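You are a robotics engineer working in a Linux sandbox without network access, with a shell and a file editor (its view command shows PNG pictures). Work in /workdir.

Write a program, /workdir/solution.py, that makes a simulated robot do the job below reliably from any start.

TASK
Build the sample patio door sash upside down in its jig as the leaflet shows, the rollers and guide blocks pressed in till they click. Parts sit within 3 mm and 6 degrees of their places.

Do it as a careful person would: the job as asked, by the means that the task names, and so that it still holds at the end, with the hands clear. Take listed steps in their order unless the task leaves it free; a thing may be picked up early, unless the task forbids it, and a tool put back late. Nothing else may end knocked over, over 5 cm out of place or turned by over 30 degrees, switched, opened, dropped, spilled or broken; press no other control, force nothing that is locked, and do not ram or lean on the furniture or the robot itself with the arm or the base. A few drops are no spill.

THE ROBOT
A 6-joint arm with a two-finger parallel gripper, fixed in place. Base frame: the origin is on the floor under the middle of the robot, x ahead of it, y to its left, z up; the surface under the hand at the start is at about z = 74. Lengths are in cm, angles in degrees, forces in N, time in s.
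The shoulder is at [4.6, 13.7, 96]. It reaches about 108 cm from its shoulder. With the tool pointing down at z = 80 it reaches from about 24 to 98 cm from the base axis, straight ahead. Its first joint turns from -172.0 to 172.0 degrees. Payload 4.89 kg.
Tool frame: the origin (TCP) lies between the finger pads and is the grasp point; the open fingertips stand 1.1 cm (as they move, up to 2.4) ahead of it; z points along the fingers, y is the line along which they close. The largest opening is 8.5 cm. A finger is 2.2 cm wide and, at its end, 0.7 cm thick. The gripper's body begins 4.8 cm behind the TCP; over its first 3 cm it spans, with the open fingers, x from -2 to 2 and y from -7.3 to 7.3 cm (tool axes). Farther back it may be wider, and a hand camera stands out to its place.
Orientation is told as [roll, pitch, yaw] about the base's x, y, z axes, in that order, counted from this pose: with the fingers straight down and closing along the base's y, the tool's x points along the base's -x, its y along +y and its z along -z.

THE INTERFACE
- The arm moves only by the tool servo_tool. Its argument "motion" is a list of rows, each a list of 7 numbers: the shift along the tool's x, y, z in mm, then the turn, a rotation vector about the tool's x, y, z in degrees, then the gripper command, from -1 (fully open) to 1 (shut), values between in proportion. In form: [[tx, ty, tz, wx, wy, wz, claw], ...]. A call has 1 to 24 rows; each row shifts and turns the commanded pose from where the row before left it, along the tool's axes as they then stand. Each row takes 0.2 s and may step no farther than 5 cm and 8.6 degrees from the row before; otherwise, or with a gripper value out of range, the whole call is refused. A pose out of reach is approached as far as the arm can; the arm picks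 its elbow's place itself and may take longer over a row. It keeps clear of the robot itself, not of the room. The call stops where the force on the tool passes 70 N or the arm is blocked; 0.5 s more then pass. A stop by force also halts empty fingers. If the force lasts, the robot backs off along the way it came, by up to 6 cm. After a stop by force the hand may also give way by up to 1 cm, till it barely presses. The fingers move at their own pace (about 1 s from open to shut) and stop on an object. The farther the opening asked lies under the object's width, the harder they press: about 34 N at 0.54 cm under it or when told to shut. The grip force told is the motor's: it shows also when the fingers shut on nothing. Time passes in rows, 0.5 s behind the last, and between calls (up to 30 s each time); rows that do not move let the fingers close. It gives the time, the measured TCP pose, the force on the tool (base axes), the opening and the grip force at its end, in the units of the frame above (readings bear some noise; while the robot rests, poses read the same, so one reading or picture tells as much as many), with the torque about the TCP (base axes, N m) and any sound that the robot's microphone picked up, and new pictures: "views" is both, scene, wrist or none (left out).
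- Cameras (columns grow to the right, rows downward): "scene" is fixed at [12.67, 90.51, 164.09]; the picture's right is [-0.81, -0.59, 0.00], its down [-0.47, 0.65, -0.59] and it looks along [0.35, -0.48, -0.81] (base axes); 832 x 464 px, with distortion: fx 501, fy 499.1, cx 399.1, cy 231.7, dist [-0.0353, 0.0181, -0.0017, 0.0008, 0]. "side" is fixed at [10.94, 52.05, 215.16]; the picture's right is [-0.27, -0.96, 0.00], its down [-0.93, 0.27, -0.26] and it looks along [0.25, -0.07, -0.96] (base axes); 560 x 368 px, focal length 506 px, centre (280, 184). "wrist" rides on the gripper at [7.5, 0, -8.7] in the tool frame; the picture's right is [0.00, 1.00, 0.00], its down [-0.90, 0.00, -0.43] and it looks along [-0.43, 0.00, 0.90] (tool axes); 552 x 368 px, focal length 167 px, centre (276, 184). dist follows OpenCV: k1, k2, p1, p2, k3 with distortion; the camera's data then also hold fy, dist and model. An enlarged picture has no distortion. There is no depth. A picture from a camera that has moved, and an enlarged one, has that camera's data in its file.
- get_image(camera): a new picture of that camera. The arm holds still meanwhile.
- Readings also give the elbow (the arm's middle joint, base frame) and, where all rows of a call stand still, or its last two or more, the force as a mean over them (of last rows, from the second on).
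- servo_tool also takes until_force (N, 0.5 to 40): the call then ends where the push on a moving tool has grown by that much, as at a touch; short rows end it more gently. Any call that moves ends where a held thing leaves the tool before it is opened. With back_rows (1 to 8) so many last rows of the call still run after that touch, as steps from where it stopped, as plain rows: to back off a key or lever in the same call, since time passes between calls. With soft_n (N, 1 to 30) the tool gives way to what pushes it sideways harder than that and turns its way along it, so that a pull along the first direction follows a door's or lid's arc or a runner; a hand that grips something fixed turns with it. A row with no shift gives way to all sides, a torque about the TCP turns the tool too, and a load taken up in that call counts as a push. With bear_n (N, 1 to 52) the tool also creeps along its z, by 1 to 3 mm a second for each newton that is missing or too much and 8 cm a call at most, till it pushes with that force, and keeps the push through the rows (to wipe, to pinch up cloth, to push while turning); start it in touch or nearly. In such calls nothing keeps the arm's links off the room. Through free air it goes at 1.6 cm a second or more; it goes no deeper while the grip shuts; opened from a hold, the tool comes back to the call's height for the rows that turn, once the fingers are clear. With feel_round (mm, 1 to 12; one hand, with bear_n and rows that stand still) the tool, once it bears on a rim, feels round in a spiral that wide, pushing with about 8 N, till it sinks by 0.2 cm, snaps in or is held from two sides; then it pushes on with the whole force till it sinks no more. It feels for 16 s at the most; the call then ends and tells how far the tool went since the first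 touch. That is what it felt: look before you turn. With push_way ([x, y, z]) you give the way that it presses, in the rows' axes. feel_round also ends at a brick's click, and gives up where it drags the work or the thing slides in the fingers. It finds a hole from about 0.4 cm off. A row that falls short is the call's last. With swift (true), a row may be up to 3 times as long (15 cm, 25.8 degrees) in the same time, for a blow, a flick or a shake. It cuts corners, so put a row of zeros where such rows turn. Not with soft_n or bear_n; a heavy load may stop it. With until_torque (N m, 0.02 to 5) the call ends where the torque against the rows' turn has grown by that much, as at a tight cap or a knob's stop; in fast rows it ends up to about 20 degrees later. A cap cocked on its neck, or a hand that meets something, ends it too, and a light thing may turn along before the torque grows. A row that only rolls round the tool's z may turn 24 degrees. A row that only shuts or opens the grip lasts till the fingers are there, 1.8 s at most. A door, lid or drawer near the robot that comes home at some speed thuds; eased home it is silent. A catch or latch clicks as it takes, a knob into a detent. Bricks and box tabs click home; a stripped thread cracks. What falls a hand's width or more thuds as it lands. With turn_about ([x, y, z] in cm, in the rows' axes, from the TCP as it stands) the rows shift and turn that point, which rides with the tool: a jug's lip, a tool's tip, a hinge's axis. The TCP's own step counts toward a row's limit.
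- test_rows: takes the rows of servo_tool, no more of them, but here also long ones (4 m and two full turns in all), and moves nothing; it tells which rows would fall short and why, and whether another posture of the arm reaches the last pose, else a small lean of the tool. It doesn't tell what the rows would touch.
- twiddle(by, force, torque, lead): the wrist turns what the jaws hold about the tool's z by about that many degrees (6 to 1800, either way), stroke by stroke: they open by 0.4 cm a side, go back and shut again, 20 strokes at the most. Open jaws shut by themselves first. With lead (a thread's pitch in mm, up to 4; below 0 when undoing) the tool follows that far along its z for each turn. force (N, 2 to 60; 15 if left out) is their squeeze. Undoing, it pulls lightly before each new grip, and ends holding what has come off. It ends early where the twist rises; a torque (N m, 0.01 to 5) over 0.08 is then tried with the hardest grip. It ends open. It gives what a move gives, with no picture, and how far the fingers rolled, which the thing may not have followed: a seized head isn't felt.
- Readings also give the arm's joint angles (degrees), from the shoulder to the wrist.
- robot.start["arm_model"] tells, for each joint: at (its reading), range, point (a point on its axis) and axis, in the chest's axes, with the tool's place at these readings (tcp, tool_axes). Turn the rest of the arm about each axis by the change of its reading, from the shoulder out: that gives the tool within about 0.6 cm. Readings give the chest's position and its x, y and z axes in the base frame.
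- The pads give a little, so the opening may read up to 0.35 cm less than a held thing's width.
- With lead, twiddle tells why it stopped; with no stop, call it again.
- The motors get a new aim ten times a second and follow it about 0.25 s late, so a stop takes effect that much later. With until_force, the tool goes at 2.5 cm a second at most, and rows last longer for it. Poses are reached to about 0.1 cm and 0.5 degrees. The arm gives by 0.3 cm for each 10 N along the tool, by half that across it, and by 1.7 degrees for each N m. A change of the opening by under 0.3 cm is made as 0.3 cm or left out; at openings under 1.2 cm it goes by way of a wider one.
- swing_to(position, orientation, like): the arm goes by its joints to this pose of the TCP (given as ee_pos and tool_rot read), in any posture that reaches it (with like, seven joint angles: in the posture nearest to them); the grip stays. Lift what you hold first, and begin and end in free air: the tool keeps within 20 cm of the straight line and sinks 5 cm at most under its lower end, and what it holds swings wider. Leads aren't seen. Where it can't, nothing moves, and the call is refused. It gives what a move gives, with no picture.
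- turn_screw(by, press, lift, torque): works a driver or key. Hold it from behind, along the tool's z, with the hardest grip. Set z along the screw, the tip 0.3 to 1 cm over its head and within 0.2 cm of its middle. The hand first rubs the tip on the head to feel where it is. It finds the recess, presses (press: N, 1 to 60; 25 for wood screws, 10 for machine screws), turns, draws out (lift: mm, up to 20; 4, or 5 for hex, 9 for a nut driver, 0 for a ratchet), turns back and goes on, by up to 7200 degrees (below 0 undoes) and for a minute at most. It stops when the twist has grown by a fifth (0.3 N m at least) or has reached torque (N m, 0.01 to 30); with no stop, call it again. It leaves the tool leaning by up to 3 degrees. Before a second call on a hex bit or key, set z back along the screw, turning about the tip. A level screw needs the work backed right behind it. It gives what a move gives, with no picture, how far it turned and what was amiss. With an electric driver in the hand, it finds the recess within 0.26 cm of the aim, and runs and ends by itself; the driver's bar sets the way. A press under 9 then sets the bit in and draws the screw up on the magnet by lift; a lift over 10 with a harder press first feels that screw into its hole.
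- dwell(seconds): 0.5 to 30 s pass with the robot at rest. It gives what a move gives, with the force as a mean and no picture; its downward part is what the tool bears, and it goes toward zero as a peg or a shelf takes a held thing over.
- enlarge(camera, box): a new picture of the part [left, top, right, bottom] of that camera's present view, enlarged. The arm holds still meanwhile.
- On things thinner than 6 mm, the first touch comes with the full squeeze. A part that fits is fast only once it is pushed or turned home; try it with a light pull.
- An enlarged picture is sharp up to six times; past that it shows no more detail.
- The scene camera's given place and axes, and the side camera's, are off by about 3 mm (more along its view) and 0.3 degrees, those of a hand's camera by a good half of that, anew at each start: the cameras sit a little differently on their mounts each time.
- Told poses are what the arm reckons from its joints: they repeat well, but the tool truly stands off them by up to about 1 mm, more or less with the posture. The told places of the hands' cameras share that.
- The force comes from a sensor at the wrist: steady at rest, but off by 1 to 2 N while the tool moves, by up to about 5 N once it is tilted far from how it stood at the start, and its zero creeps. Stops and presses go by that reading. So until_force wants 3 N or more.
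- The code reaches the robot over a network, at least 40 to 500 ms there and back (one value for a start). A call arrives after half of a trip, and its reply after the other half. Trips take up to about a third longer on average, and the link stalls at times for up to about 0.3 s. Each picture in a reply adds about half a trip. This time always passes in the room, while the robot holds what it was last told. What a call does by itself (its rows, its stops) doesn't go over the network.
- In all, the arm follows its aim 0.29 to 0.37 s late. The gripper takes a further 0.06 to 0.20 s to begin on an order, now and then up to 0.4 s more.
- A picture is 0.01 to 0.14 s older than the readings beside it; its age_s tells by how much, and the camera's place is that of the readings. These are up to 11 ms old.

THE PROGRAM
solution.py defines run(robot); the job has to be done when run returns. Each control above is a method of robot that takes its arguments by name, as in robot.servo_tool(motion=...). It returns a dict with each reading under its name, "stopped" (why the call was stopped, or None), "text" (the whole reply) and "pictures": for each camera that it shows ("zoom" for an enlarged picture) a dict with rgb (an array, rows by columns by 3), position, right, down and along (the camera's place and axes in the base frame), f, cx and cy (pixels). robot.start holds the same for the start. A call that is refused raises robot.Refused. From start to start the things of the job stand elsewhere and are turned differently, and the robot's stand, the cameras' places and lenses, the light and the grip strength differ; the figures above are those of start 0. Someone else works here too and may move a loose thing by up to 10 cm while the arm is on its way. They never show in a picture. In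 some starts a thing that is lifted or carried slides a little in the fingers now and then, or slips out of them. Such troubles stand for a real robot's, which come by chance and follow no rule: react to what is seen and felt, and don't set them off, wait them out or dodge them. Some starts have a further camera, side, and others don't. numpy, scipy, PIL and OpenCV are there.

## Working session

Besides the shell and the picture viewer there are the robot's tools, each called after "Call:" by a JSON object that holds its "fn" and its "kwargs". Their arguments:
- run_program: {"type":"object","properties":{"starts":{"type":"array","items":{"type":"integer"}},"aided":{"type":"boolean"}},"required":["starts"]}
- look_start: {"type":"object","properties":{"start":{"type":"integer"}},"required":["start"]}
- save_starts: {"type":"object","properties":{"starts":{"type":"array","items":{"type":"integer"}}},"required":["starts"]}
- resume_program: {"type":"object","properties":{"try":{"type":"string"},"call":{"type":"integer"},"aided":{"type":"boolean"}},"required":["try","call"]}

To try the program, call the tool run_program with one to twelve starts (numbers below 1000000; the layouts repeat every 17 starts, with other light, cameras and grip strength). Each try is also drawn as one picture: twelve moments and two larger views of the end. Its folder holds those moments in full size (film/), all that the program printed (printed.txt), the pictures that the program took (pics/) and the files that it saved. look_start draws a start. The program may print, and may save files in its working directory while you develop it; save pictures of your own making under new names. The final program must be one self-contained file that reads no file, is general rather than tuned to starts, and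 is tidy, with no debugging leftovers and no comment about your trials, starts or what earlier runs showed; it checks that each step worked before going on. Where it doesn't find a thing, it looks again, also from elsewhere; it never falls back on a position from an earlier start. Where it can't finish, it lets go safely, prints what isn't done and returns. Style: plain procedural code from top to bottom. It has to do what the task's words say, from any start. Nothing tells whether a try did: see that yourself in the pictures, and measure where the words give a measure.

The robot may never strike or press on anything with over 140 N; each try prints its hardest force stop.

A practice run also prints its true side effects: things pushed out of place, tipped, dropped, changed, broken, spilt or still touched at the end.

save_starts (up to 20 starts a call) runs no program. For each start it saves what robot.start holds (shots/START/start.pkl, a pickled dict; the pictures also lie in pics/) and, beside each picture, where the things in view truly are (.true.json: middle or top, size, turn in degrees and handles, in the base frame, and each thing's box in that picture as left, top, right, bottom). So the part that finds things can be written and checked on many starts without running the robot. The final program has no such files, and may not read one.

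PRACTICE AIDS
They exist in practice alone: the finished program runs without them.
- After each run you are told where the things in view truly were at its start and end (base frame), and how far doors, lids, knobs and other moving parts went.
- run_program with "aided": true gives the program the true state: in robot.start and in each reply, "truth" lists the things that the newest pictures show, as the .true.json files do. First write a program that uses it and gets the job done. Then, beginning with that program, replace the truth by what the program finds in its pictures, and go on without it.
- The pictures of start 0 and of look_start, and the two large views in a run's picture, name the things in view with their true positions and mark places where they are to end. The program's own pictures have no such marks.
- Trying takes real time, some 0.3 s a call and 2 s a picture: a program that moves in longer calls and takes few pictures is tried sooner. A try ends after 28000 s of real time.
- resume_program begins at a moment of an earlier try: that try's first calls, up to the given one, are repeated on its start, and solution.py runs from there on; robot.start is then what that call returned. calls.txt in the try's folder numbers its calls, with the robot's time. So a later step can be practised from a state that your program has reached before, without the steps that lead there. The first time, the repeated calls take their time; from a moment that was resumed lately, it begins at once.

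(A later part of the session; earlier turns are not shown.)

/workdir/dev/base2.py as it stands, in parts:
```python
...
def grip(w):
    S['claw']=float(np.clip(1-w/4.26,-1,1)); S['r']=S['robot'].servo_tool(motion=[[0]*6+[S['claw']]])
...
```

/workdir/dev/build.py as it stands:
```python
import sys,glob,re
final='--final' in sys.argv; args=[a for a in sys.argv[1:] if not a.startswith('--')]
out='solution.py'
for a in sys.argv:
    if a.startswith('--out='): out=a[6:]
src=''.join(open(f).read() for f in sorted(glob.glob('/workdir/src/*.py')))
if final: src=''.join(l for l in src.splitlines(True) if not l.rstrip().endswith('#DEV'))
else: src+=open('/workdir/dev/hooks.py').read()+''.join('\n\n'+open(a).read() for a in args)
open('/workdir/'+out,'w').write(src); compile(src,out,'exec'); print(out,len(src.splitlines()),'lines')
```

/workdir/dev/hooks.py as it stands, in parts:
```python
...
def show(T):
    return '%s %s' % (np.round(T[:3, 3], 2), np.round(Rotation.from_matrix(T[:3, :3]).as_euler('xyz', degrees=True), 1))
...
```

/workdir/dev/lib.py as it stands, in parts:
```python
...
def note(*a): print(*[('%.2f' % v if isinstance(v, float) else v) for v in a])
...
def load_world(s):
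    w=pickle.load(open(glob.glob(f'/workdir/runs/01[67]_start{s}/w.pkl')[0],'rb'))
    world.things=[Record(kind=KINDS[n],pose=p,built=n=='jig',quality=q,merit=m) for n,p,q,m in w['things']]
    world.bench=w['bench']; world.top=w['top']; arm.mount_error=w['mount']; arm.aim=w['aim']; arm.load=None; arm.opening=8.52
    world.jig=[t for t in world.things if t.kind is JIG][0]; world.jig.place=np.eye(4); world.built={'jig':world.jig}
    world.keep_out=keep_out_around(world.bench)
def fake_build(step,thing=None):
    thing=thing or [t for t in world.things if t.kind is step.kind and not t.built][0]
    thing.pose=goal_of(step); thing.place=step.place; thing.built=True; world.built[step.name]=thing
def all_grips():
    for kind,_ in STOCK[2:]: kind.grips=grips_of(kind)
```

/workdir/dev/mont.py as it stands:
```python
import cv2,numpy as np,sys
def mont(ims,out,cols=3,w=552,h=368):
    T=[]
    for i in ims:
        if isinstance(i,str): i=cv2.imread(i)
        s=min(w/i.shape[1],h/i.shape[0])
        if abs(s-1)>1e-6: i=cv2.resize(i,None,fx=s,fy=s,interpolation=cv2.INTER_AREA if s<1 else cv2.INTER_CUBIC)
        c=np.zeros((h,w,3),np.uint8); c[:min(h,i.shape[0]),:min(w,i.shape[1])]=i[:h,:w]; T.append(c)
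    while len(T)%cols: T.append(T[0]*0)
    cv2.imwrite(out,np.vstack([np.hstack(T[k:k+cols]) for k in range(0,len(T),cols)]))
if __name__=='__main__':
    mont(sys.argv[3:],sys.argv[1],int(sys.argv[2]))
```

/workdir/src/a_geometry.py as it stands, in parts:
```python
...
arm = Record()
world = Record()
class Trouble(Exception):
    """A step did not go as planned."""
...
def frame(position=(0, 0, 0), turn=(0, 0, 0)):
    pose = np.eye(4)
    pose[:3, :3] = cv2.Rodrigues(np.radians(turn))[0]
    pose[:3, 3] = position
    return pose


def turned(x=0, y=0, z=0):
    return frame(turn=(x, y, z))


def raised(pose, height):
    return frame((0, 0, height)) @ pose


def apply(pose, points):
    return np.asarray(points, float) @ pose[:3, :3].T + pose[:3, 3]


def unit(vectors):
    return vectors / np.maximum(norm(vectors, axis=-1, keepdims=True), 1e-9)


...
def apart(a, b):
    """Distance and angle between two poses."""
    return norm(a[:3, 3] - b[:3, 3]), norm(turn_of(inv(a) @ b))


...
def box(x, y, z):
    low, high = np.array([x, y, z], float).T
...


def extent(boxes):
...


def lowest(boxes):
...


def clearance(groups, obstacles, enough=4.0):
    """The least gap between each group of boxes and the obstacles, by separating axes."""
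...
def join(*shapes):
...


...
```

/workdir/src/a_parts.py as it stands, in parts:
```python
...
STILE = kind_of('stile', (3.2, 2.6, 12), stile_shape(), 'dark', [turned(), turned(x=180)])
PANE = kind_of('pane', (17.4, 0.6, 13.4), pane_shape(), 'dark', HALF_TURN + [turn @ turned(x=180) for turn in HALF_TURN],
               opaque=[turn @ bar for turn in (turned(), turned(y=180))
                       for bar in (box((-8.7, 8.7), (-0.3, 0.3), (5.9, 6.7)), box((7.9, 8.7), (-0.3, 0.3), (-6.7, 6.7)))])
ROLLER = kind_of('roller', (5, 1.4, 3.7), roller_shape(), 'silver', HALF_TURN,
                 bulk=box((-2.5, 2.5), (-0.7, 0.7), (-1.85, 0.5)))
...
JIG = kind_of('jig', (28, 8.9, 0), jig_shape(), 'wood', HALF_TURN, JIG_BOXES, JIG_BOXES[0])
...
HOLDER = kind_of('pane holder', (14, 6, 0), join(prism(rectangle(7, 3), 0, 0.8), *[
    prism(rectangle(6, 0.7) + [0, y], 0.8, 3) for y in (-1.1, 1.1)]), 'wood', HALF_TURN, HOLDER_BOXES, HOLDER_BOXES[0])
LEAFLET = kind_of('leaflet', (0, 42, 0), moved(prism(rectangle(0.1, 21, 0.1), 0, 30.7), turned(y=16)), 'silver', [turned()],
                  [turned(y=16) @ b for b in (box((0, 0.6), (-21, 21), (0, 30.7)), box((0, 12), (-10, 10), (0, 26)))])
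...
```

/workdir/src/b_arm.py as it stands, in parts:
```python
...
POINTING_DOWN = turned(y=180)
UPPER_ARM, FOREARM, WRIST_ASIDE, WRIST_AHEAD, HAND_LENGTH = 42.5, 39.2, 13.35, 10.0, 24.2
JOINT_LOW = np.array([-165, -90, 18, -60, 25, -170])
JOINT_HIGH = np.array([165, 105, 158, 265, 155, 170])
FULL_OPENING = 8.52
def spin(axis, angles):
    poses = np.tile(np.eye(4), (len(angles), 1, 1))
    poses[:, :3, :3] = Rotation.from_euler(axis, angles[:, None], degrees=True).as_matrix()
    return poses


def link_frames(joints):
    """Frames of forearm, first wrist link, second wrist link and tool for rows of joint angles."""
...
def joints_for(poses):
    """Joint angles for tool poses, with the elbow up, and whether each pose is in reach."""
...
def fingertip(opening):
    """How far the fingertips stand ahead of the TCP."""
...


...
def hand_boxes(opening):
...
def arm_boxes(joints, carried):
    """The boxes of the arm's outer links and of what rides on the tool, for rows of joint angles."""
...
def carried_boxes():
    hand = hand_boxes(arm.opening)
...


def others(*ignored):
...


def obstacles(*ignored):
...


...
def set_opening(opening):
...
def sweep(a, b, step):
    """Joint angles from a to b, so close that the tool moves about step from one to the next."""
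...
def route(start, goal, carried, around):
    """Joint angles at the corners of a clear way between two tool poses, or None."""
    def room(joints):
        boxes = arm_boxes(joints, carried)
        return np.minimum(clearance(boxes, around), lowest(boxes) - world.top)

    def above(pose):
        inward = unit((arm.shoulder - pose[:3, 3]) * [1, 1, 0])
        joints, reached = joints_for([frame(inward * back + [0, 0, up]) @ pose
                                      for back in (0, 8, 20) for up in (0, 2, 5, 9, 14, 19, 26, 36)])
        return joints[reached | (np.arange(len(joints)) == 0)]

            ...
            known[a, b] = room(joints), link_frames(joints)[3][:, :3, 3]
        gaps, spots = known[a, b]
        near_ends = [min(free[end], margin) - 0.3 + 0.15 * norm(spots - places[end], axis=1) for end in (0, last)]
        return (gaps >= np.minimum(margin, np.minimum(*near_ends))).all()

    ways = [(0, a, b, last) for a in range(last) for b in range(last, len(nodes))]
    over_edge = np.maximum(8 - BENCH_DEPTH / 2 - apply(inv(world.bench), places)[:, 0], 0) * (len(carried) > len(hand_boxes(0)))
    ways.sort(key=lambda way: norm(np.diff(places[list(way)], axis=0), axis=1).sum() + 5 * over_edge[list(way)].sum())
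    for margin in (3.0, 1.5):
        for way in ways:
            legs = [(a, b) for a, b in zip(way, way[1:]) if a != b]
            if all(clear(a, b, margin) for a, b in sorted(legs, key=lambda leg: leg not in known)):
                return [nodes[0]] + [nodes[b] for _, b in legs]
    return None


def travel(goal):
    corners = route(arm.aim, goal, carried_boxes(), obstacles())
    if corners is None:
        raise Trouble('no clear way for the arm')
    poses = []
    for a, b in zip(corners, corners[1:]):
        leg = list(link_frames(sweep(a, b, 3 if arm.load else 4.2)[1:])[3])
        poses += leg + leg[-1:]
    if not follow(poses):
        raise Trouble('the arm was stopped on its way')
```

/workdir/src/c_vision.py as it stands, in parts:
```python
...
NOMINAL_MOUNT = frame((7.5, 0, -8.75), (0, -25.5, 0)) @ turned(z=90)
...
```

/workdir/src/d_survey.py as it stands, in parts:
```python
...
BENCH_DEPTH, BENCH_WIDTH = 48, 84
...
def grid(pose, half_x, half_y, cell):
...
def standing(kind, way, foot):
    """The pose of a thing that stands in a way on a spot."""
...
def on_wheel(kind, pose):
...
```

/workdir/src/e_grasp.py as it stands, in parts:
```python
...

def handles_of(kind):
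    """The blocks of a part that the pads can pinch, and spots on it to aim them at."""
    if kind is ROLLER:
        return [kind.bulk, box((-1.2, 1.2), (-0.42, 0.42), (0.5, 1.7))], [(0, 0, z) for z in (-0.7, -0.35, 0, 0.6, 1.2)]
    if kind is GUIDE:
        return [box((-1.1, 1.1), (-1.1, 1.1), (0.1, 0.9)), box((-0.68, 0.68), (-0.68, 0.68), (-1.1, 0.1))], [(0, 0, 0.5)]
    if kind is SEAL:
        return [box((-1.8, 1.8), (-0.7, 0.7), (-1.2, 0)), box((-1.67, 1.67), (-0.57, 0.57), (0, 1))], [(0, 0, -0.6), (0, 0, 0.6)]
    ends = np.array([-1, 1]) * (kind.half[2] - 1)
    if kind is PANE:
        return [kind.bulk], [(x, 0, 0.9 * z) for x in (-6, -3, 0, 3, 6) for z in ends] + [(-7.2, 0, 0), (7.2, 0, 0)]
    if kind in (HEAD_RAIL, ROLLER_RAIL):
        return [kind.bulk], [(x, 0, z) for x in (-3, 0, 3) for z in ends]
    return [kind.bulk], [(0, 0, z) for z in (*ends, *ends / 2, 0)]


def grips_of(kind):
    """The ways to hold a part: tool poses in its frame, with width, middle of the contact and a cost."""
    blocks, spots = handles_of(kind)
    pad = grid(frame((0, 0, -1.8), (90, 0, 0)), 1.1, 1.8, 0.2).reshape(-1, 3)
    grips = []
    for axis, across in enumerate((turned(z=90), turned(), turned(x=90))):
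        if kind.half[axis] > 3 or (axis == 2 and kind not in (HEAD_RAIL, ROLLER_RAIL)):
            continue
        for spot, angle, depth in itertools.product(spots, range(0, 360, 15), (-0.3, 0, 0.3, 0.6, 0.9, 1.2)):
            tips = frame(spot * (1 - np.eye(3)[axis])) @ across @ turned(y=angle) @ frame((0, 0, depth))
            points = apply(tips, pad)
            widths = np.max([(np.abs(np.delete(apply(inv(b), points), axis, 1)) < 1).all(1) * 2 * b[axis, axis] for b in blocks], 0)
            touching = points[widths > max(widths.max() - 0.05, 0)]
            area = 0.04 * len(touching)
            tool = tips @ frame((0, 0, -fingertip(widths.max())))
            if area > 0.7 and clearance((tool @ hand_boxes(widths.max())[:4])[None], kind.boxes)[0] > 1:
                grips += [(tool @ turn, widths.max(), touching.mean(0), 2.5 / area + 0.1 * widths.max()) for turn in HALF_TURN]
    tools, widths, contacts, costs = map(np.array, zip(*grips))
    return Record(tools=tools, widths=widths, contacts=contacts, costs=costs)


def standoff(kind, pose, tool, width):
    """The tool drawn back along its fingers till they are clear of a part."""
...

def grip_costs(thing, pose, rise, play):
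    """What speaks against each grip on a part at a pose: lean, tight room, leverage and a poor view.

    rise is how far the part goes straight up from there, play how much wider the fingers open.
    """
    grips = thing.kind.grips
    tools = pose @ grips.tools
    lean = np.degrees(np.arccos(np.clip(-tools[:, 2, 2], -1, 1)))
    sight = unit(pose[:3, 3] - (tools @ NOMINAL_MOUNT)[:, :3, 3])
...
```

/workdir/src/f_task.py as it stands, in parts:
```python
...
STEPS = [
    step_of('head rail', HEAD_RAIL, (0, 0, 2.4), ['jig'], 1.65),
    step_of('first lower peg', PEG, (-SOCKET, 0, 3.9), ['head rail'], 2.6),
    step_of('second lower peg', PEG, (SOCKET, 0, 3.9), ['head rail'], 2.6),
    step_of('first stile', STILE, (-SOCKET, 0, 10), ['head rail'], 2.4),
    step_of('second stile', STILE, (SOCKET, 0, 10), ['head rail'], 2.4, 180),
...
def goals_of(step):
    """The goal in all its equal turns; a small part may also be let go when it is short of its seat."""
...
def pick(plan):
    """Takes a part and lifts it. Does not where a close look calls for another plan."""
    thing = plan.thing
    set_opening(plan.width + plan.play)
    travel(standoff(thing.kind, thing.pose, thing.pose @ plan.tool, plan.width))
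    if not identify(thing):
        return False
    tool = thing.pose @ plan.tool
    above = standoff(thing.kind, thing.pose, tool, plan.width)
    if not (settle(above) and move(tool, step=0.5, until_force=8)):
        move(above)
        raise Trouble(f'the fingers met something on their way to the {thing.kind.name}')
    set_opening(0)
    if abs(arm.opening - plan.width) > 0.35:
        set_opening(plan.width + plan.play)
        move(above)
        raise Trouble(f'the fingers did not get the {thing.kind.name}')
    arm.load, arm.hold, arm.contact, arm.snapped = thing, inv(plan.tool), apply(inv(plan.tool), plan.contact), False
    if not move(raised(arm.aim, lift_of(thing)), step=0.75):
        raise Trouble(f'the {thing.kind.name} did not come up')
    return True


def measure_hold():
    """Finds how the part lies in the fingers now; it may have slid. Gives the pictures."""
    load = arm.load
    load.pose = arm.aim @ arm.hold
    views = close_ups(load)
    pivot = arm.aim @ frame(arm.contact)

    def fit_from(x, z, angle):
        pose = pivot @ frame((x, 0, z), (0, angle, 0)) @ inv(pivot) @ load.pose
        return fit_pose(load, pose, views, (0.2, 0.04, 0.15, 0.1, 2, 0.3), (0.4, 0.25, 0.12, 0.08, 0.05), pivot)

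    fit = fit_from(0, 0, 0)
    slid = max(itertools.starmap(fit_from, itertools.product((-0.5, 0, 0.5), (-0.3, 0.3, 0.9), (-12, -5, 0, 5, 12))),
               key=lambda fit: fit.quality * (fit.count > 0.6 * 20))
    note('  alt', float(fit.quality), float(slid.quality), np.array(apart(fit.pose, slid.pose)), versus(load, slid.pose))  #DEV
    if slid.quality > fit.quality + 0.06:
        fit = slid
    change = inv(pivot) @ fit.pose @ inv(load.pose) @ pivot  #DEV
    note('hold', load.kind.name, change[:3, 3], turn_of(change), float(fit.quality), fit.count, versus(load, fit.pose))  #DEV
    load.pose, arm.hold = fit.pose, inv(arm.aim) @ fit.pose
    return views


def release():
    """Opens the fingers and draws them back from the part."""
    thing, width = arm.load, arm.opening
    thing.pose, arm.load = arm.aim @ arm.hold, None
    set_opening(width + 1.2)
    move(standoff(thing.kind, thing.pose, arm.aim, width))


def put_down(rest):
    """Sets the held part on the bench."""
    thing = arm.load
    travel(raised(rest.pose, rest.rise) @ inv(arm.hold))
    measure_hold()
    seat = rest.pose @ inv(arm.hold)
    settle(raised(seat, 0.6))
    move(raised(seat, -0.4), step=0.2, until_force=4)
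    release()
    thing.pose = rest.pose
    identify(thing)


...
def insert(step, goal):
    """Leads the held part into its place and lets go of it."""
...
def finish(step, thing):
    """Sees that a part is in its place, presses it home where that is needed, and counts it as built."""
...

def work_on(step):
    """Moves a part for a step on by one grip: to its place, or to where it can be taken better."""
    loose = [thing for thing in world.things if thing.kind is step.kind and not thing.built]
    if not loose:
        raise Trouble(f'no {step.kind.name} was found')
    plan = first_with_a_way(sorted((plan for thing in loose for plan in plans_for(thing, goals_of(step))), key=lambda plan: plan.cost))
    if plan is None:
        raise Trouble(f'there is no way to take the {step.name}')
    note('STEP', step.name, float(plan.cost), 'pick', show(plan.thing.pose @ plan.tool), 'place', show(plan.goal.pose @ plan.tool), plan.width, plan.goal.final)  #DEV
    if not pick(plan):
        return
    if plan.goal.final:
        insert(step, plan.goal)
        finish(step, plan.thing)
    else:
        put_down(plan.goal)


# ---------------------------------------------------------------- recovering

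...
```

```bash
cd /workdir && python3 - <<'E'
p='src/e_grasp.py'; s=open(p).read()
a=s.index("def grip_costs"); 
s=s[:a]+'''def skew_grips(thing):
    """Grips that are turned about the upright against a part's faces. They only do to shift it."""
    grips, middle = thing.kind.grips, frame(thing.pose[:3, 3])
    yaws = np.array([0] if thing.kind.half[0] > 3 else [0, 15, -15, 30, -30, 45])
    tools = np.concatenate([inv(thing.pose) @ middle @ turned(z=yaw) @ inv(middle) @ thing.pose @ grips.tools for yaw in yaws])
    skews = np.repeat(np.abs(yaws), len(grips.tools))
    spans = 2 * extent(inv(tools) @ thing.kind.bulk)[:, 1]
    widths = np.where(skews > 0, np.ceil(2 * spans) / 2, np.tile(grips.widths, len(yaws)))
    costs = np.tile(grips.costs, len(yaws)) + 0.15 * skews + np.where(widths < 7.1, 0, np.inf)
    return Record(tools=tools, widths=widths, contacts=np.tile(grips.contacts, (len(yaws), 1)), costs=costs, skews=skews)


def grip_costs(kind, grips, pose, rise, play, things):
    """What speaks against each grip on a part at a pose among things: lean, tight room, leverage and a poor view.

    rise is how far the part goes straight up from there, play how much wider the fingers open.
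    """
    tools = pose @ grips.tools
    lean = np.degrees(np.arccos(np.clip(-tools[:, 2, 2], -1, 1)))
    sight = unit(pose[:3, 3] - (tools @ NOMINAL_MOUNT)[:, :3, 3])
    costs = (lean / 30) ** 1.5 + 1.2 * (1 + sight[:, 2]) + 0.6 * norm((grips.contacts @ pose[:3, :3].T)[:, :2], axis=1)
    tips = tools[:, 2, 3] + fingertip(grips.widths) * tools[:, 2, 2] - 1.1 * np.abs(tools[:, 2, 0])
    costs[(lean > 93) | (tips < world.top + 0.1) | np.isinf(grips.costs)] = np.inf
    tight = np.concatenate([t.pose @ t.kind.boxes for t in things if t.built or t.kind is HOLDER])
    loose = np.concatenate([world.keep_out] + [t.pose @ t.kind.boxes for t in things if not (t.built or t.kind is HOLDER)])
    back = standoff(kind, pose, tools, grips.widths)
    middle = tools.copy()
    middle[:, :3, 3] = (tools + back)[:, :3, 3] / 2
    widths, which = np.unique(grips.widths, return_inverse=True)
    gaps = np.full((2, len(tools)), 1.5)
    for poses, extra in ((tools, 0), (tools, play), (middle, play), (back, play), (frame((0, 0, rise)) @ tools, 0)):
        left = np.nonzero(np.isfinite(costs))[0]
        if not len(left):
            break
        joints, reached = joints_for(poses[left])
        costs[left] += np.where(reached, 0.02 * np.maximum(35 - joints[:, 2], 0), np.inf)
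        joints, left = joints[reached], left[reached]
        boxes = arm_boxes(joints, np.array([hand_boxes(min(w + extra, FULL_OPENING)) for w in widths])[which[left]])
        gaps[:, left] = np.minimum(gaps[:, left], [np.minimum(clearance(boxes, tight, 1.5), lowest(boxes) - world.top),
                                                   clearance(boxes, loose, 1.5)])
        costs[(gaps[0] < 0.13) | (gaps[1] < 0.2)] = np.inf
    return costs + 3 * np.maximum(0.4 - gaps[0], 0) + 2 * (1.5 - gaps[1]) ** 2


def lift_of(thing):
    return 3.0 if thing.kind is PANE else 1.5


def sash_before(kind):
    """The parts of the sash as they will stand when the last part of a kind is fetched."""
    count = max(index for index, step in enumerate(STEPS) if step.kind is kind)
    return [Record(kind=step.kind, pose=world.jig.pose @ step.place, built=True) for step in STEPS[:count]]


def cost_later(kind, pose):
    """What it will cost to take a part at a pose beside the grown sash."""
    things = [t for t in world.things if t.kind in (JIG, HOLDER, LEAFLET)] + sash_before(kind)
    return min((kind.grips.costs + grip_costs(kind, kind.grips, pose, 1.5, 1.6, things)).min(), HOPELESS)


def free_spots(thing, count):
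    """Roomy spots on the bench within easy reach."""
    spots = np.array([frame(p) for p in grid(world.bench, BENCH_DEPTH / 2 - 8, BENCH_WIDTH / 2 - 10, 2).reshape(-1, 3)])
    room = clearance(spots[:, None] @ box((-0.1, 0.1), (-0.1, 0.1), (0, 12)), obstacles(thing), 13)
    worth = room - 0.2 * np.maximum(np.abs(norm(spots[:, :2, 3] - arm.shoulder[:2], axis=1) - 58) - 8, 0)
    worth -= 0.05 * norm(spots[:, :2, 3] - thing.pose[:2, 3], axis=1)
    chosen = []
    for _ in range(count):
        chosen.append(spots[worth.argmax()])
        worth[norm(spots[:, :3, 3] - chosen[-1][:3, 3], axis=1) < 14] = -np.inf
    return chosen


def resting_places(thing, ways=FACES_UP):
    """Poses in which a part can be put down on the bench to be taken again."""
    kind, around, places = thing.kind, obstacles(thing), []
    for spot, way, yaw in itertools.product(free_spots(thing, 3), ways, range(0, 360, 30)):
        pose = standing(kind, way, spot @ turned(z=yaw))
        half = np.abs(way[:3, :3]) @ kind.half
        steady = half[:2].min() / half[2] > 0.2 and not on_wheel(kind, pose)
        on_bench = (np.abs(apply(inv(world.bench), pose[:3, 3])) + extent(inv(world.bench) @ pose @ kind.boxes[0]))[0] < BENCH_DEPTH / 2
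        if steady and on_bench and clearance((pose @ kind.boxes)[None], around)[0] > 2:
            places.append(Record(pose=pose, rise=1.5, cost=3 + 0.4 * half[2] / half[:2].min(), final=False))
    return places


def taking_costs(thing, grips):
    """The cost of taking a part with each grip, and how much wider than the part the fingers then open."""
    wide, narrow = (grip_costs(thing.kind, grips, thing.pose, lift_of(thing), play, others(thing)) + 2 * (2 - play) for play in (2, 1))
    swing = np.abs(joints_for(thing.pose @ grips.tools)[0] - joints_for(arm.aim)[0]).max(1)
    return grips.costs + np.minimum(wide, narrow) + 0.002 * swing, np.where(wide <= narrow, 2.0, 1.0)


def plans_from(thing, grips, plays, goals, table):
    """The cheapest grips for each goal, from a table of costs."""
    plans = []
    for goal, costs in zip(goals, table):
        for k in np.argsort(costs)[:4]:
            if np.isfinite(costs[k]):
                swing = np.ptp(joints_for(np.array([thing.pose, goal.pose]) @ grips.tools[k])[0], axis=0).max()
                plans.append(Record(thing=thing, goal=goal, cost=costs[k] + 0.002 * swing, tool=grips.tools[k], width=grips.widths[k],
                                    contact=grips.contacts[k], skew=grips.skews[k], play=plays[k]))
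    return plans


def direct_plans(thing, goals):
    """Ways to bring a part to one of its goals with one grip."""
    kind, grips = thing.kind, thing.kind.grips
    taking, plays = taking_costs(thing, grips)
    table = [taking + grip_costs(kind, grips, goal.pose, goal.rise, 1.2, others(thing)) + goal.cost for goal in goals]
    return plans_from(thing, grips, plays, goals, table)


def regrip_plans(thing, goals):
    """Ways to bring a part to a resting place from which a few more grips lead to one of its goals."""
    kind, grips = thing.kind, thing.kind.grips
    taking, plays = taking_costs(thing, grips)
    rests = resting_places(thing)
    if not rests or np.isinf(taking).all():
        return []
    onward = np.min([grip_costs(kind, grips, goal.pose, goal.rise, 1.2, others(thing)) + goal.cost for goal in goals], 0)
    resting = np.array([grip_costs(kind, grips, rest.pose, rest.rise, 1.6, others(thing)) for rest in rests])
    for _ in range(3):
        via = resting + ((resting + grips.costs + onward).min(1) + [rest.cost for rest in rests])[:, None]
        onward = np.minimum(onward, via.min(0))
    return plans_from(thing, grips, plays, rests, taking + via)


def shifting_plans(thing):
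    """Ways to bring a part, the same way up, to a roomier spot."""
    if thing.kind is PANE:
        return []
    grips = skew_grips(thing)
    taking, plays = taking_costs(thing, grips)
    best = np.argsort(taking)[:60]
    grips = Record(**{name: values[best] for name, values in vars(grips).items()})
    rests = resting_places(thing, [max(FACES_UP, key=lambda way: way[2, :3] @ thing.pose[2, :3])])
    rests = [rest for rest in rests if apart(rest.pose, thing.pose)[0] > 5 and np.isfinite(taking[best[0]])]
    table = [taking[best] + grip_costs(thing.kind, grips, rest.pose, rest.rise, 1.6, others(thing)) + cost_later(thing.kind, rest.pose)
             for rest in rests]
    return plans_from(thing, grips, plays[best], rests, table)


def first_with_a_way(plans):
    """The cheapest plan for which the arm has a clear way to the part, and with it to the goal."""
    for plan in sorted(plans, key=lambda plan: plan.cost)[:24]:
        thing, goal = plan.thing, plan.goal
        opened = hand_boxes(min(plan.width + plan.play, FULL_OPENING))
        loaded = np.concatenate([hand_boxes(plan.width), inv(plan.tool) @ thing.kind.boxes])
        if (route(arm.aim, standoff(thing.kind, thing.pose, thing.pose @ plan.tool, plan.width), opened, obstacles())
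                and route(raised(thing.pose, lift_of(thing)) @ plan.tool, raised(goal.pose, goal.rise) @ plan.tool, loaded, obstacles(thing))):
            return plan
    return None
'''
s=s.replace("def handles_of(kind):","""FACES_UP = [turned(x=90 * k) for k in range(4)] + [turned(y=90), turned(y=-90)]
HOPELESS = 16


def handles_of(kind):""")
s=s.replace("return Record(tools=tools, widths=widths, contacts=contacts, costs=costs)","return Record(tools=tools, widths=widths, contacts=contacts, costs=costs, skews=0 * costs)")
open(p,'w').write(s)

p='src/f_task.py'; s=open(p).read()
a=s.index("def work_on"); b=s.index("# ---------------------------------------------------------------- recovering")
s=s[:a]+'''def loose_parts():
    return [thing for thing in world.things if not thing.built and thing.kind not in (HOLDER, LEAFLET)]


def plan_for(step):
    """The best next grip for a step. Of several parts it prefers the one that the sash will hem in most."""
    loose = [thing for thing in loose_parts() if thing.kind is step.kind]
    if not loose:
        raise Trouble(f'no {step.kind.name} was found')
    later = [cost_later(thing.kind, thing.pose) * (len(loose) > 1) for thing in loose]
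    plans = []
    for planner in (direct_plans, regrip_plans):
        for thing, hemmed in zip(loose, later):
            for plan in planner(thing, goals_of(step)):
                plan.cost += max(later) - hemmed
                plans.append(plan)
        best = first_with_a_way(plans)
        if best and best.cost < HOPELESS:
            break
    neighbours = sorted(loose_parts(), key=lambda thing: min(apart(thing.pose, wanted.pose)[0] for wanted in loose))
    for thing in neighbours[:len(loose) + 2]:
        best = best or first_with_a_way(shifting_plans(thing))
    if best is None:
        raise Trouble(f'there is no way to take the {step.name}')
    return best


def plan_for_room():
    """A plan to shift a part that could not be taken from where it is once the sash stands, or None."""
    for thing in loose_parts():
        if thing.kind is not STILE and cost_later(thing.kind, thing.pose) == HOPELESS:
            plan = first_with_a_way(shifting_plans(thing))
            if plan:
                return plan
    return None


def work_on(step):
    """Moves a part on by one grip: to its place, or to where it can be taken better."""
    plan = (step.name == 'first stile' and plan_for_room()) or plan_for(step)
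    note('STEP', step.name, plan.thing.kind.name, float(plan.cost), 'pick', show(plan.thing.pose @ plan.tool), 'place', show(plan.goal.pose @ plan.tool), plan.width, plan.skew, plan.goal.final)  #DEV
    if not pick(plan):
        return
    if plan.goal.final:
        insert(step, plan.goal)
        finish(step, plan.thing)
    else:
        put_down(plan.goal, square=not plan.skew)


'''+s[b:]
s=s.replace('''def put_down(rest):
    """Sets the held part on the bench."""''','''def put_down(rest, square=True):
    """Sets the held part on the bench. It is measured first if it is held square."""''')
s=s.replace("""    measure_hold()
    seat = rest.pose""","""    if square:
        measure_hold()
    seat = rest.pose""")
s=s.replace("    if abs(arm.opening - plan.width) > 0.35:","    if not -0.35 - 1.6 * (plan.skew > 0) < arm.opening - plan.width < 0.35:")
s=s.replace("""    release()
    thing.pose = rest.pose""","""    release(1.2 if square else 2)
    thing.pose = rest.pose""").replace("def release():","def release(play=1.2):").replace("set_opening(width + 1.2)","set_opening(width + play)")
open(p,'w').write(s)
p='src/b_arm.py'; s=open(p).read()
s=s.replace("JOINT_LOW = np.array([-165, -90, 18,","JOINT_LOW = np.array([-165, -90, 14,")
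s=s.replace("""    poses = np.tile(np.eye(4), (len(angles), 1, 1))
    poses[:, :3, :3] = Rotation.from_euler(axis, angles[:, None], degrees=True).as_matrix()
    return poses""","""    a, b = {'x': (1, 2), 'y': (2, 0), 'z': (0, 1)}[axis]
    poses = np.tile(np.eye(4), (len(angles), 1, 1))
    poses[:, a, a] = poses[:, b, b] = np.cos(np.radians(angles))
    poses[:, b, a] = np.sin(np.radians(angles))
    poses[:, a, b] = -poses[:, b, a]
    return poses""")
open(p,'w').write(s)
E
cat > dev/t6.py <<'E'
exec(open('/workdir/dev/lib.py').read())
import time
all_grips()
lean=lambda T:round(np.degrees(np.arccos(np.clip(-T[2,2],-1,1))))
for s in map(int,sys.argv[2:]):
    load_world(s); out=[]
    for st in STEPS[:int(sys.argv[1])]: fake_build(st)
    for st in STEPS[int(sys.argv[1]):]:
      for k in range(5):
        t0=time.time()
        try: p=(st.name=='first stile' and plan_for_room()) or plan_for(st)
        except Trouble: out.append(st.name+' NO PLAN'); fake_build(st); break
        t=p.thing
        if p.cost>6 and not (st.kind is ROLLER and p.cost<14.5) or not p.goal.final: out.append(' '.join(map(str,[st.name,'' if t.kind is st.kind else t.kind.name,'%.1f'%p.cost,'L',lean(t.pose@p.tool),lean(p.goal.pose@p.tool),'w',p.width,'' if p.goal.final else 'REST skew %d'%p.skew,'%.0fs'%(time.time()-t0)])))
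        t.pose=p.goal.pose; arm.aim=raised(t.pose@p.tool,6)
        if p.goal.final: fake_build(st,t); break
    print(s,' | '.join(out),flush=True)
E
(OMP_NUM_THREADS=1 python3 dev/t6.py 0 0 1 2 3 4 5 6 7 8 > /tmp/p1.txt 2>&1 &) ; time OMP_NUM_THREADS=1 timeout 570 python3 dev/t6.py 0 9 10 11 12 13 14 15 16 > /tmp/p2.txt 2>&1; sleep 20; cat /tmp/p1.txt /tmp/p2.txt
```

```text
0 first roller  16.5 L 0 90 w 5.0  21s | second roller guide block 4.1 L 0 0 w 2.2 REST skew 0 87s | second roller  22.1 L 0 0 w 5.0 REST skew 0 8s
1 head rail  9.8 L 15 15 w 2.6  0s | dust seal  13.0 L 30 30 w 3.34 REST skew 0 7s
9 
10 
11 first lower peg  15.5 L 15 15 w 1.6  2s | second lower peg  16.8 L 0 0 w 1.6  10s | first stile  16.4 L 0 0 w 2.6  5s | second stile  7.1 L 30 30 w 4.0 REST skew 15 2s | first upper peg  18.4 L 30 30 w 1.6  10s | second upper peg  13.4 L 45 45 w 2.5 REST skew 45 3s | first roller  16.2 L 0 90 w 5.0  17s | second roller  15.1 L 0 90 w 5.0  1s
12 
13 pane  7.0 L 45 45 w 0.6  0s
14 first guide block  6.1 L 0 0 w 2.2  1s | second guide block  6.9 L 15 15 w 2.2  0s
15 second roller  14.8 L 45 45 w 5.0 REST skew 0 7s | dust seal  10.8 L 15 15 w 3.34 REST skew 0 4s
16 
real	2m34.185s
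user	2m15.795s
sys	0m3.655s
```

```bash
cd /workdir && cat > /tmp/r.py <<'E'
exec(open('/workdir/dev/lib.py').read())
import time
all_grips()
load_world(0)
for st in STEPS[:10]:
    c=[t for t in world.things if t.kind is st.kind and not t.built]
    fake_build(st,min(c,key=lambda t:t.pose[0,3]))
t=[t for t in loose_parts() if t.kind is ROLLER][0]
arm.aim=frame((58,40,102))@POINTING_DOWN
P=sorted(regrip_plans(t,goals_of(STEPS[10])),key=lambda p:p.cost); print(len(P))
for plan in P[:24:4]:
    thing, goal = plan.thing, plan.goal
    opened = hand_boxes(min(plan.width + plan.play, FULL_OPENING))
    loaded = np.concatenate([hand_boxes(plan.width), inv(plan.tool) @ thing.kind.boxes])
    t0=time.time()
    a=route(arm.aim, standoff(thing.kind, thing.pose, thing.pose @ plan.tool, plan.width), opened, obstacles())
    b=route(raised(thing.pose, lift_of(thing)) @ plan.tool, raised(goal.pose, goal.rise) @ plan.tool, loaded, obstacles(thing))
    print('%.1f'%plan.cost,show(t.pose@plan.tool),show(goal.pose@plan.tool),bool(a),bool(b),'%.1fs'%(time.time()-t0))
E
python3 /tmp/r.py; cat /tmp/p1.txt | tail -n +3
```

```text
44
22.0 [78.23 35.84 76.48] [180.    0.  179.7] [57.   20.   76.48] [180.   0. 120.] False False 1.2s
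22.1 [78.23 35.84 76.48] [180.    0.  179.7] [75.   30.   76.48] [ 180.    0. -120.] False False 1.2s
22.2 [78.23 35.84 76.48] [180.    0.  179.7] [57.   20.   76.48] [180.   0.  60.] False False 1.7s
22.2 [78.23 35.84 76.48] [180.    0.  179.7] [57.   20.   76.48] [180.   0.  30.] False True 1.6s
22.7 [78.23 35.84 76.48] [180.    0.  179.7] [75.   30.   76.48] [ 180.    0. -150.] False True 1.9s
23.1 [78.23 35.84 76.78] [180.    0.  179.7] [75.   30.   76.78] [180.   0. 120.] False True 1.3s
2 first roller  15.5 L 45 45 w 5.0 REST skew 0 18s
3 second guide block  7.5 L 30 30 w 2.2  1s
```

```bash
cd /workdir && pkill -f t6.py; python3 - <<'E'
p='src/b_arm.py'; s=open(p).read()
s=s.replace('''    """Joint angles at the corners of a clear way between two tool poses, or None."""''','''    """A clear way between two tool poses, with the joint angles at its corners and its margin, or None."""''')
s=s.replace("""        joints, reached = joints_for([frame(inward * back + [0, 0, up]) @ pose
                                      for back in (0, 8, 20) for up in (0, 2, 5, 9, 14, 19, 26, 36)])
""","""        shifts = [inward * back + [0, 0, up] for back in (0, 8, 20) for up in (0, 2, 5, 9, 14, 19, 26, 36)]
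        shifts += [(0, side, up) for side in (-5, 5) for up in (3, 10, 22)]
        joints, reached = joints_for([frame(shift) @ pose for shift in shifts])
""")
s=s.replace("for margin in (3.0, 1.5):","for margin in (3.0, 1.5, 0.6):")
s=s.replace("return [nodes[0]] + [nodes[b] for _, b in legs]","return Record(corners=[nodes[0]] + [nodes[b] for _, b in legs], margin=margin)")
s=s.replace("""    corners = route(arm.aim, goal, carried_boxes(), obstacles())
    if corners is None:
        raise Trouble('no clear way for the arm')
    poses = []
    for a, b in zip(corners, corners[1:]):
        leg = list(link_frames(sweep(a, b, 3 if arm.load else 4.2)[1:])[3])
""","""    way = route(arm.aim, goal, carried_boxes(), obstacles())
    if way is None:
        raise Trouble('no clear way for the arm')
    poses = []
    for a, b in zip(way.corners, way.corners[1:]):
        leg = list(link_frames(sweep(a, b, min(3 if arm.load else 4.2, 2.5 * way.margin))[1:])[3])
""")
open(p,'w').write(s)
E
(OMP_NUM_THREADS=1 python3 dev/t6.py 0 0 5 6  > /tmp/p1.txt 2>&1 &) ; time OMP_NUM_THREADS=1 timeout 570 python3 dev/t6.py 0 4 7 8 11 > /tmp/p2.txt 2>&1; sleep 5; cat /tmp/p1.txt /tmp/p2.txt; python3 dev/build.py
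```

```text
4 second roller  19.5 L 0 0 w 5.0 REST skew 0 16s
7 first roller  14.8 L 45 45 w 5.0 REST skew 0 19s
8 
11 first lower peg  15.5 L 15 15 w 1.6  2s | second lower peg  16.8 L 0 0 w 1.6  10s | first stile  16.4 L 0 0 w 2.6  5s | second stile  7.1 L 30 30 w 4.0 REST skew 15 2s | first upper peg  18.4 L 30 30 w 1.6  11s | second upper peg  13.4 L 45 45 w 2.5 REST skew 45 4s | first roller  16.2 L 0 90 w 5.0  16s | second roller  15.1 L 0 90 w 5.0  3s
solution.py 1549 lines
real	2m17.950s
user	1m54.235s
sys	0m3.056s
```

```bash
cd /workdir && sleep 30; cat /tmp/p1.txt; pgrep -f t6.py; python3 /tmp/r.py
```

```text
4789
44
22.0 [78.23 35.84 76.48] [180.    0.  179.7] [57.   20.   76.48] [180.   0. 120.] False True 1.8s
22.1 [78.23 35.84 76.48] [180.    0.  179.7] [75.   30.   76.48] [ 180.    0. -120.] False False 1.8s
22.2 [78.23 35.84 76.48] [180.    0.  179.7] [57.   20.   76.48] [180.   0.  60.] False True 1.7s
22.2 [78.23 35.84 76.48] [180.    0.  179.7] [57.   20.   76.48] [180.   0.  30.] False True 1.7s
22.7 [78.23 35.84 76.48] [180.    0.  179.7] [75.   30.   76.48] [ 180.    0. -150.] False True 1.7s
23.1 [78.23 35.84 76.78] [180.    0.  179.7] [75.   30.   76.78] [180.   0. 120.] False True 1.5s
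```

```bash
cd /workdir && pkill -f t6.py; cat >> /tmp/r.py <<'E'
plan=P[0]; opened = hand_boxes(min(plan.width + plan.play, FULL_OPENING)); g=standoff(t.kind, t.pose, t.pose @ plan.tool, plan.width)
print(plan.play,show(g))
for sh in ((0,0,0),(0,-2,1),(0,-5,3),(0,-5,10),(0,-5,22),(-8,-5,30)):
    J,R=joints_for(frame(sh)@g); print(sh,R,J.round(),clearance(arm_boxes(J,opened),obstacles()))
J,R=joints_for(arm.aim); print(J.round(),clearance(arm_boxes(J,opened),obstacles()))
E
sed -i 's/P\[:24:4\]/P[:0]/' /tmp/r.py; python3 /tmp/r.py
```

```text
44
2.0 [78.23 35.84 80.48] [180.    0.  179.7]
(0, 0, 0) [ True] [[ 17.  53.  62. 115.  90.  17.]] [0.26]
(0, -2, 1) [ True] [[ 15.  51.  64. 115.  90.  16.]] [0.26]
(0, -5, 3) [ True] [[ 13.  48.  66. 115.  90.  14.]] [0.26]
(0, -5, 10) [ True] [[ 13.  45.  62. 107.  90.  14.]] [0.26]
(0, -5, 22) [ True] [[13. 42. 50. 92. 90. 14.]] [0.26]
(-8, -5, 30) [ True] [[15. 29. 58. 88. 90. 15.]] [4.]
[[ 26.  22.  81. 103.  90.  26.]] [4.]
```

```bash
cd /workdir && python3 - <<'E'
p='src/b_arm.py'; s=open(p).read()
s=s.replace("shifts += [(0, side, up) for side","shifts += [inward * 3 + [0, side, up] for side")
s=s.replace("for margin in (3.0, 1.5, 0.6):","for margin in (3.0, 1.5, 0.7, 0.15):").replace("min(3 if arm.load else 4.2, 2.5 * way.margin)","min(3 if arm.load else 4.2, 1 + 2 * way.margin)")
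open(p,'w').write(s)
E
(OMP_NUM_THREADS=1 python3 dev/t6.py 9 0  > /tmp/p1.txt 2>&1 &) ; time OMP_NUM_THREADS=1 timeout 570 python3 dev/t6.py 0 5 6 > /tmp/p2.txt 2>&1; sleep 5; cat /tmp/p1.txt /tmp/p2.txt; python3 dev/build.py
```

```text
0 first roller  16.4 L 0 90 w 5.0  13s | second roller  22.2 L 0 0 w 5.0 REST skew 0 7s
5 dust seal  10.0 L 0 0 w 3.34 REST skew 0 3s
6 second roller  17.5 L 30 60 w 5.0 REST skew 0 7s
solution.py 1549 lines
real	0m28.831s
user	0m27.220s
sys	0m1.424s
```

Call:
{"fn": "run_program", "kwargs": {"starts": [20,21,22,23], "aided": true}}

```text
start 20: the program ran to its end; ended at 1263 s after 732 calls; force stops 0; side effects: none; picture: runs/026_start20/film.png
truly, at the start (base frame, cm): head rail middle [58.8, 56.7, 75.6], turned 114.0 degrees; corner peg middle [70.7, 63.6, 76.5], turned -122.0 degrees; corner peg middle [71.5, 55.5, 76.5], turned 103.0 degrees; corner peg middle [83.6, 52.6, 76.5], turned -9.0 degrees; corner peg middle [53.5, 39.1, 76.5], turned -105.0 degrees; sash stile middle [68.5, 8.3, 80.0], turned 175.0 degrees; sash stile middle [69.9, 14.2, 80.0], turned -145.0 degrees; acrylic pane middle [78.6, 62.2, 81.5], turned -89.0 degrees; roller rail middle [60.2, 30.4, 76.2], turned -81.0 degrees; dust seal middle [91.7, 24.9, 75.2], turned -89.0 degrees; sash roller middle [68.9, -2.2, 74.7], turned -1.0 degrees; guide block middle [68.0, 21.8, 75.1], turned -170.0 degrees; sash roller middle [81.0, 12.1, 74.7], turned -113.0 degrees; guide block middle [59.9, 16.0, 75.1], turned -91.0 degrees; track brush middle [78.7, -20.3, 78.3], turned -90.0 degrees; oil bottle middle [82.0, -14.3, 78.9], turned -90.0 degrees
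truly, at the end (base frame, cm): head rail middle [73.5, 32.5, 76.4], turned 90.0 degrees; corner peg middle [73.5, 22.6, 89.9], turned 180.0 degrees; corner peg middle [73.5, 42.5, 77.9], turned 90.0 degrees; corner peg middle [73.5, 42.5, 89.9], turned -90.0 degrees; corner peg middle [73.5, 22.7, 77.9], turned 180.0 degrees; sash stile middle [73.5, 22.6, 84.0], turned 90.0 degrees; sash stile middle [73.5, 42.5, 84.0], turned -90.0 degrees; acrylic pane middle [73.5, 32.5, 83.9], turned -90.0 degrees; roller rail middle [61.0, 60.2, 75.3], turned -60.0 degrees; dust seal middle [91.7, 24.9, 75.2], turned -89.0 degrees; sash roller middle [68.9, -2.2, 74.7], turned -1.0 degrees; guide block middle [68.0, 21.8, 75.1], turned -170.0 degrees; sash roller middle [81.0, 12.1, 74.7], turned -113.0 degrees; guide block middle [59.9, 16.0, 75.1], turned -91.0 degrees; pane holder middle [78.9, 62.2, 75.5], turned -89.0 degrees; square spindle middle [68.5, 81.3, 78.5], turned -90.0 degrees
Stopped: the roller rail could not be brought to its place
Not done: roller rail, first roller, second roller, first guide block, second guide block, dust seal

start 21: the program ran to its end; ended at 685 s after 378 calls; force stops 0; side effects: none; picture: runs/026_start21/film.png
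truly, at the start (base frame, cm): head rail middle [49.0, 65.0, 75.6], turned -90.0 degrees; corner peg middle [54.5, 54.0, 76.5], turned 97.0 degrees; corner peg middle [49.1, 44.4, 76.5], turned 99.0 degrees; corner peg middle [54.3, 49.4, 76.5], turned 150.0 degrees; corner peg middle [53.1, 66.3, 76.5], turned -58.0 degrees; sash stile middle [54.5, 0.2, 80.0], turned -97.0 degrees; sash stile middle [62.5, 11.9, 80.0], turned 66.0 degrees; acrylic pane middle [67.5, 68.9, 81.5], turned -92.0 degrees; roller rail middle [52.2, 30.0, 76.2], turned -77.0 degrees; dust seal middle [76.3, 19.9, 75.2], turned -165.0 degrees; sash roller middle [64.5, 19.1, 74.7], turned -144.0 degrees; guide block middle [53.6, 11.9, 75.1], turned -152.0 degrees; sash roller middle [47.6, 12.6, 74.7], turned 57.0 degrees; guide block middle [80.9, 25.0, 75.1], turned -139.0 degrees; leaflet middle [81.9, 53.6, 88.7], turned -95.0 degrees
truly, at the end (base frame, cm): head rail middle [63.6, 37.5, 76.5], turned -90.0 degrees; corner peg middle [63.7, 47.4, 78.0], turned 90.0 degrees; corner peg middle [63.8, 27.6, 78.0], turned 90.0 degrees; corner peg middle [65.7, 47.4, 89.9], turned -180.0 degrees; corner peg middle [65.7, 27.6, 89.9], turned -90.0 degrees; sash stile middle [64.7, 47.4, 84.1], turned -90.0 degrees; sash stile middle [64.7, 27.6, 84.1], turned 90.0 degrees; acrylic pane middle [64.8, 37.5, 83.9], turned -90.0 degrees; roller rail middle [66.2, 37.5, 92.2], turned -90.0 degrees; dust seal middle [76.3, 19.9, 75.2], turned -165.0 degrees; sash roller middle [69.8, 32.1, 75.0], turned 70.0 degrees; guide block middle [53.6, 11.9, 75.1], turned -152.0 degrees; sash roller middle [66.5, 32.0, 93.9], turned 90.0 degrees; guide block middle [80.9, 25.0, 75.1], turned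 -139.0 degrees
Stopped: no roller was found
Not done: first roller, second roller, first guide block, second guide block, dust seal

start 22: the program ran to its end; ended at 1449 s after 706 calls; force stops 1, the hardest at 267 N; side effects: ss roller1 is still touched; picture: runs/026_start22/film.png
truly, at the start (base frame, cm): head rail middle [61.8, 73.2, 75.6], turned -101.0 degrees; corner peg middle [55.5, 82.4, 76.5], turned 109.0 degrees; corner peg middle [81.6, 46.6, 76.5], turned -62.0 degrees; corner peg middle [65.9, 47.6, 76.5], turned 75.0 degrees; corner peg middle [69.5, 73.8, 76.5], turned 47.0 degrees; sash stile middle [89.2, 27.3, 80.0], turned 130.0 degrees; sash stile middle [77.2, 28.9, 80.0], turned 128.0 degrees; acrylic pane middle [78.9, 72.7, 81.5], turned -115.0 degrees; roller rail middle [60.5, 44.8, 76.2], turned -96.0 degrees; dust seal middle [81.8, 39.4, 75.2], turned -156.0 degrees; sash roller middle [68.0, 13.0, 74.7], turned 34.0 degrees; guide block middle [66.2, 21.9, 75.1], turned -43.0 degrees; sash roller middle [59.2, 26.3, 74.7], turned 113.0 degrees; guide block middle [73.8, 20.9, 75.1], turned 26.0 degrees; track brush middle [78.7, -5.3, 78.3], turned -90.0 degrees; oil bottle middle [82.0, 0.7, 78.9], turned -90.0 degrees
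truly, at the end (base frame, cm): head rail middle [73.5, 47.6, 76.4], turned -90.0 degrees; corner peg middle [73.5, 57.5, 89.9], turned 90.0 degrees; corner peg middle [73.6, 37.6, 77.9], turned -90.0 degrees; corner peg middle [73.5, 57.5, 77.9], turned 0.0 degrees; corner peg middle [73.5, 37.6, 89.9], turned 90.0 degrees; sash stile middle [73.5, 57.5, 84.0], turned -90.0 degrees; sash stile middle [73.5, 37.6, 84.0], turned 90.0 degrees; acrylic pane middle [73.5, 47.6, 83.9], turned -90.0 degrees; roller rail middle [73.5, 47.6, 92.2], turned -90.0 degrees; dust seal middle [84.0, 33.9, 74.7], turned 144.0 degrees; sash roller middle [73.5, 42.1, 93.9], turned 90.0 degrees; guide block middle [66.2, 21.9, 75.1], turned -43.0 degrees; sash roller middle [73.0, 41.9, 102.3], turned -90.0 degrees; guide block middle [73.8, 20.9, 75.1], turned 26.0 degrees; leaflet middle [93.1, 66.9, 88.7], turned -89.0 degrees; pane holder middle [79.2, 72.5, 75.5], turned -115.0 degrees
Stopped: the first roller would not go in
Not done: first roller, second roller, first guide block, second guide block, dust seal

start 23: the program ran to its end; ended at 698 s after 357 calls; force stops 0; side effects: none; picture: runs/026_start23/film.png
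truly, at the start (base frame, cm): head rail middle [47.5, 74.9, 75.6], turned -84.0 degrees; corner peg middle [47.2, 60.1, 76.5], turned -117.0 degrees; corner peg middle [40.4, 77.6, 76.5], turned -114.0 degrees; corner peg middle [64.5, 59.1, 76.5], turned -169.0 degrees; corner peg middle [41.0, 42.3, 76.5], turned -74.0 degrees; sash stile middle [46.9, 9.2, 80.0], turned -61.0 degrees; sash stile middle [51.9, 31.1, 80.0], turned -68.0 degrees; acrylic pane middle [56.5, 67.0, 81.5], turned -70.0 degrees; roller rail middle [40.7, 58.0, 76.2], turned 83.0 degrees; dust seal middle [63.8, 9.3, 75.2], turned -57.0 degrees; sash roller middle [56.3, 19.6, 74.7], turned 113.0 degrees; guide block middle [65.9, 26.6, 75.1], turned -149.0 degrees; sash roller middle [69.3, 19.8, 74.7], turned -93.0 degrees; guide block middle [72.5, 34.4, 75.1], turned -122.0 degrees
truly, at the end (base frame, cm): head rail middle [58.5, 42.6, 76.4], turned -90.0 degrees; corner peg middle [58.6, 32.7, 77.9], turned -90.0 degrees; corner peg middle [58.5, 52.5, 77.9], turned 90.0 degrees; corner peg middle [58.6, 32.7, 89.9], turned 91.0 degrees; corner peg middle [58.5, 52.5, 89.9], turned -90.0 degrees; sash stile middle [58.5, 52.6, 84.0], turned -90.0 degrees; sash stile middle [58.6, 32.7, 84.0], turned 90.0 degrees; acrylic pane middle [58.6, 42.6, 83.9], turned -90.0 degrees; roller rail middle [58.5, 42.7, 92.2], turned 91.0 degrees; dust seal middle [58.6, 42.7, 94.4], turned -90.0 degrees; sash roller middle [58.6, 37.2, 93.9], turned 91.0 degrees; guide block middle [58.6, 32.8, 94.3], turned -89.0 degrees; sash roller middle [58.5, 48.1, 93.9], turned 91.0 degrees; guide block middle [58.5, 52.5, 94.3], turned -89.0 degrees; leaflet middle [76.0, 62.3, 88.7], turned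 -93.0 degrees; pane holder middle [56.8, 67.0, 75.5], turned -70.0 degrees
The sash is built.
```

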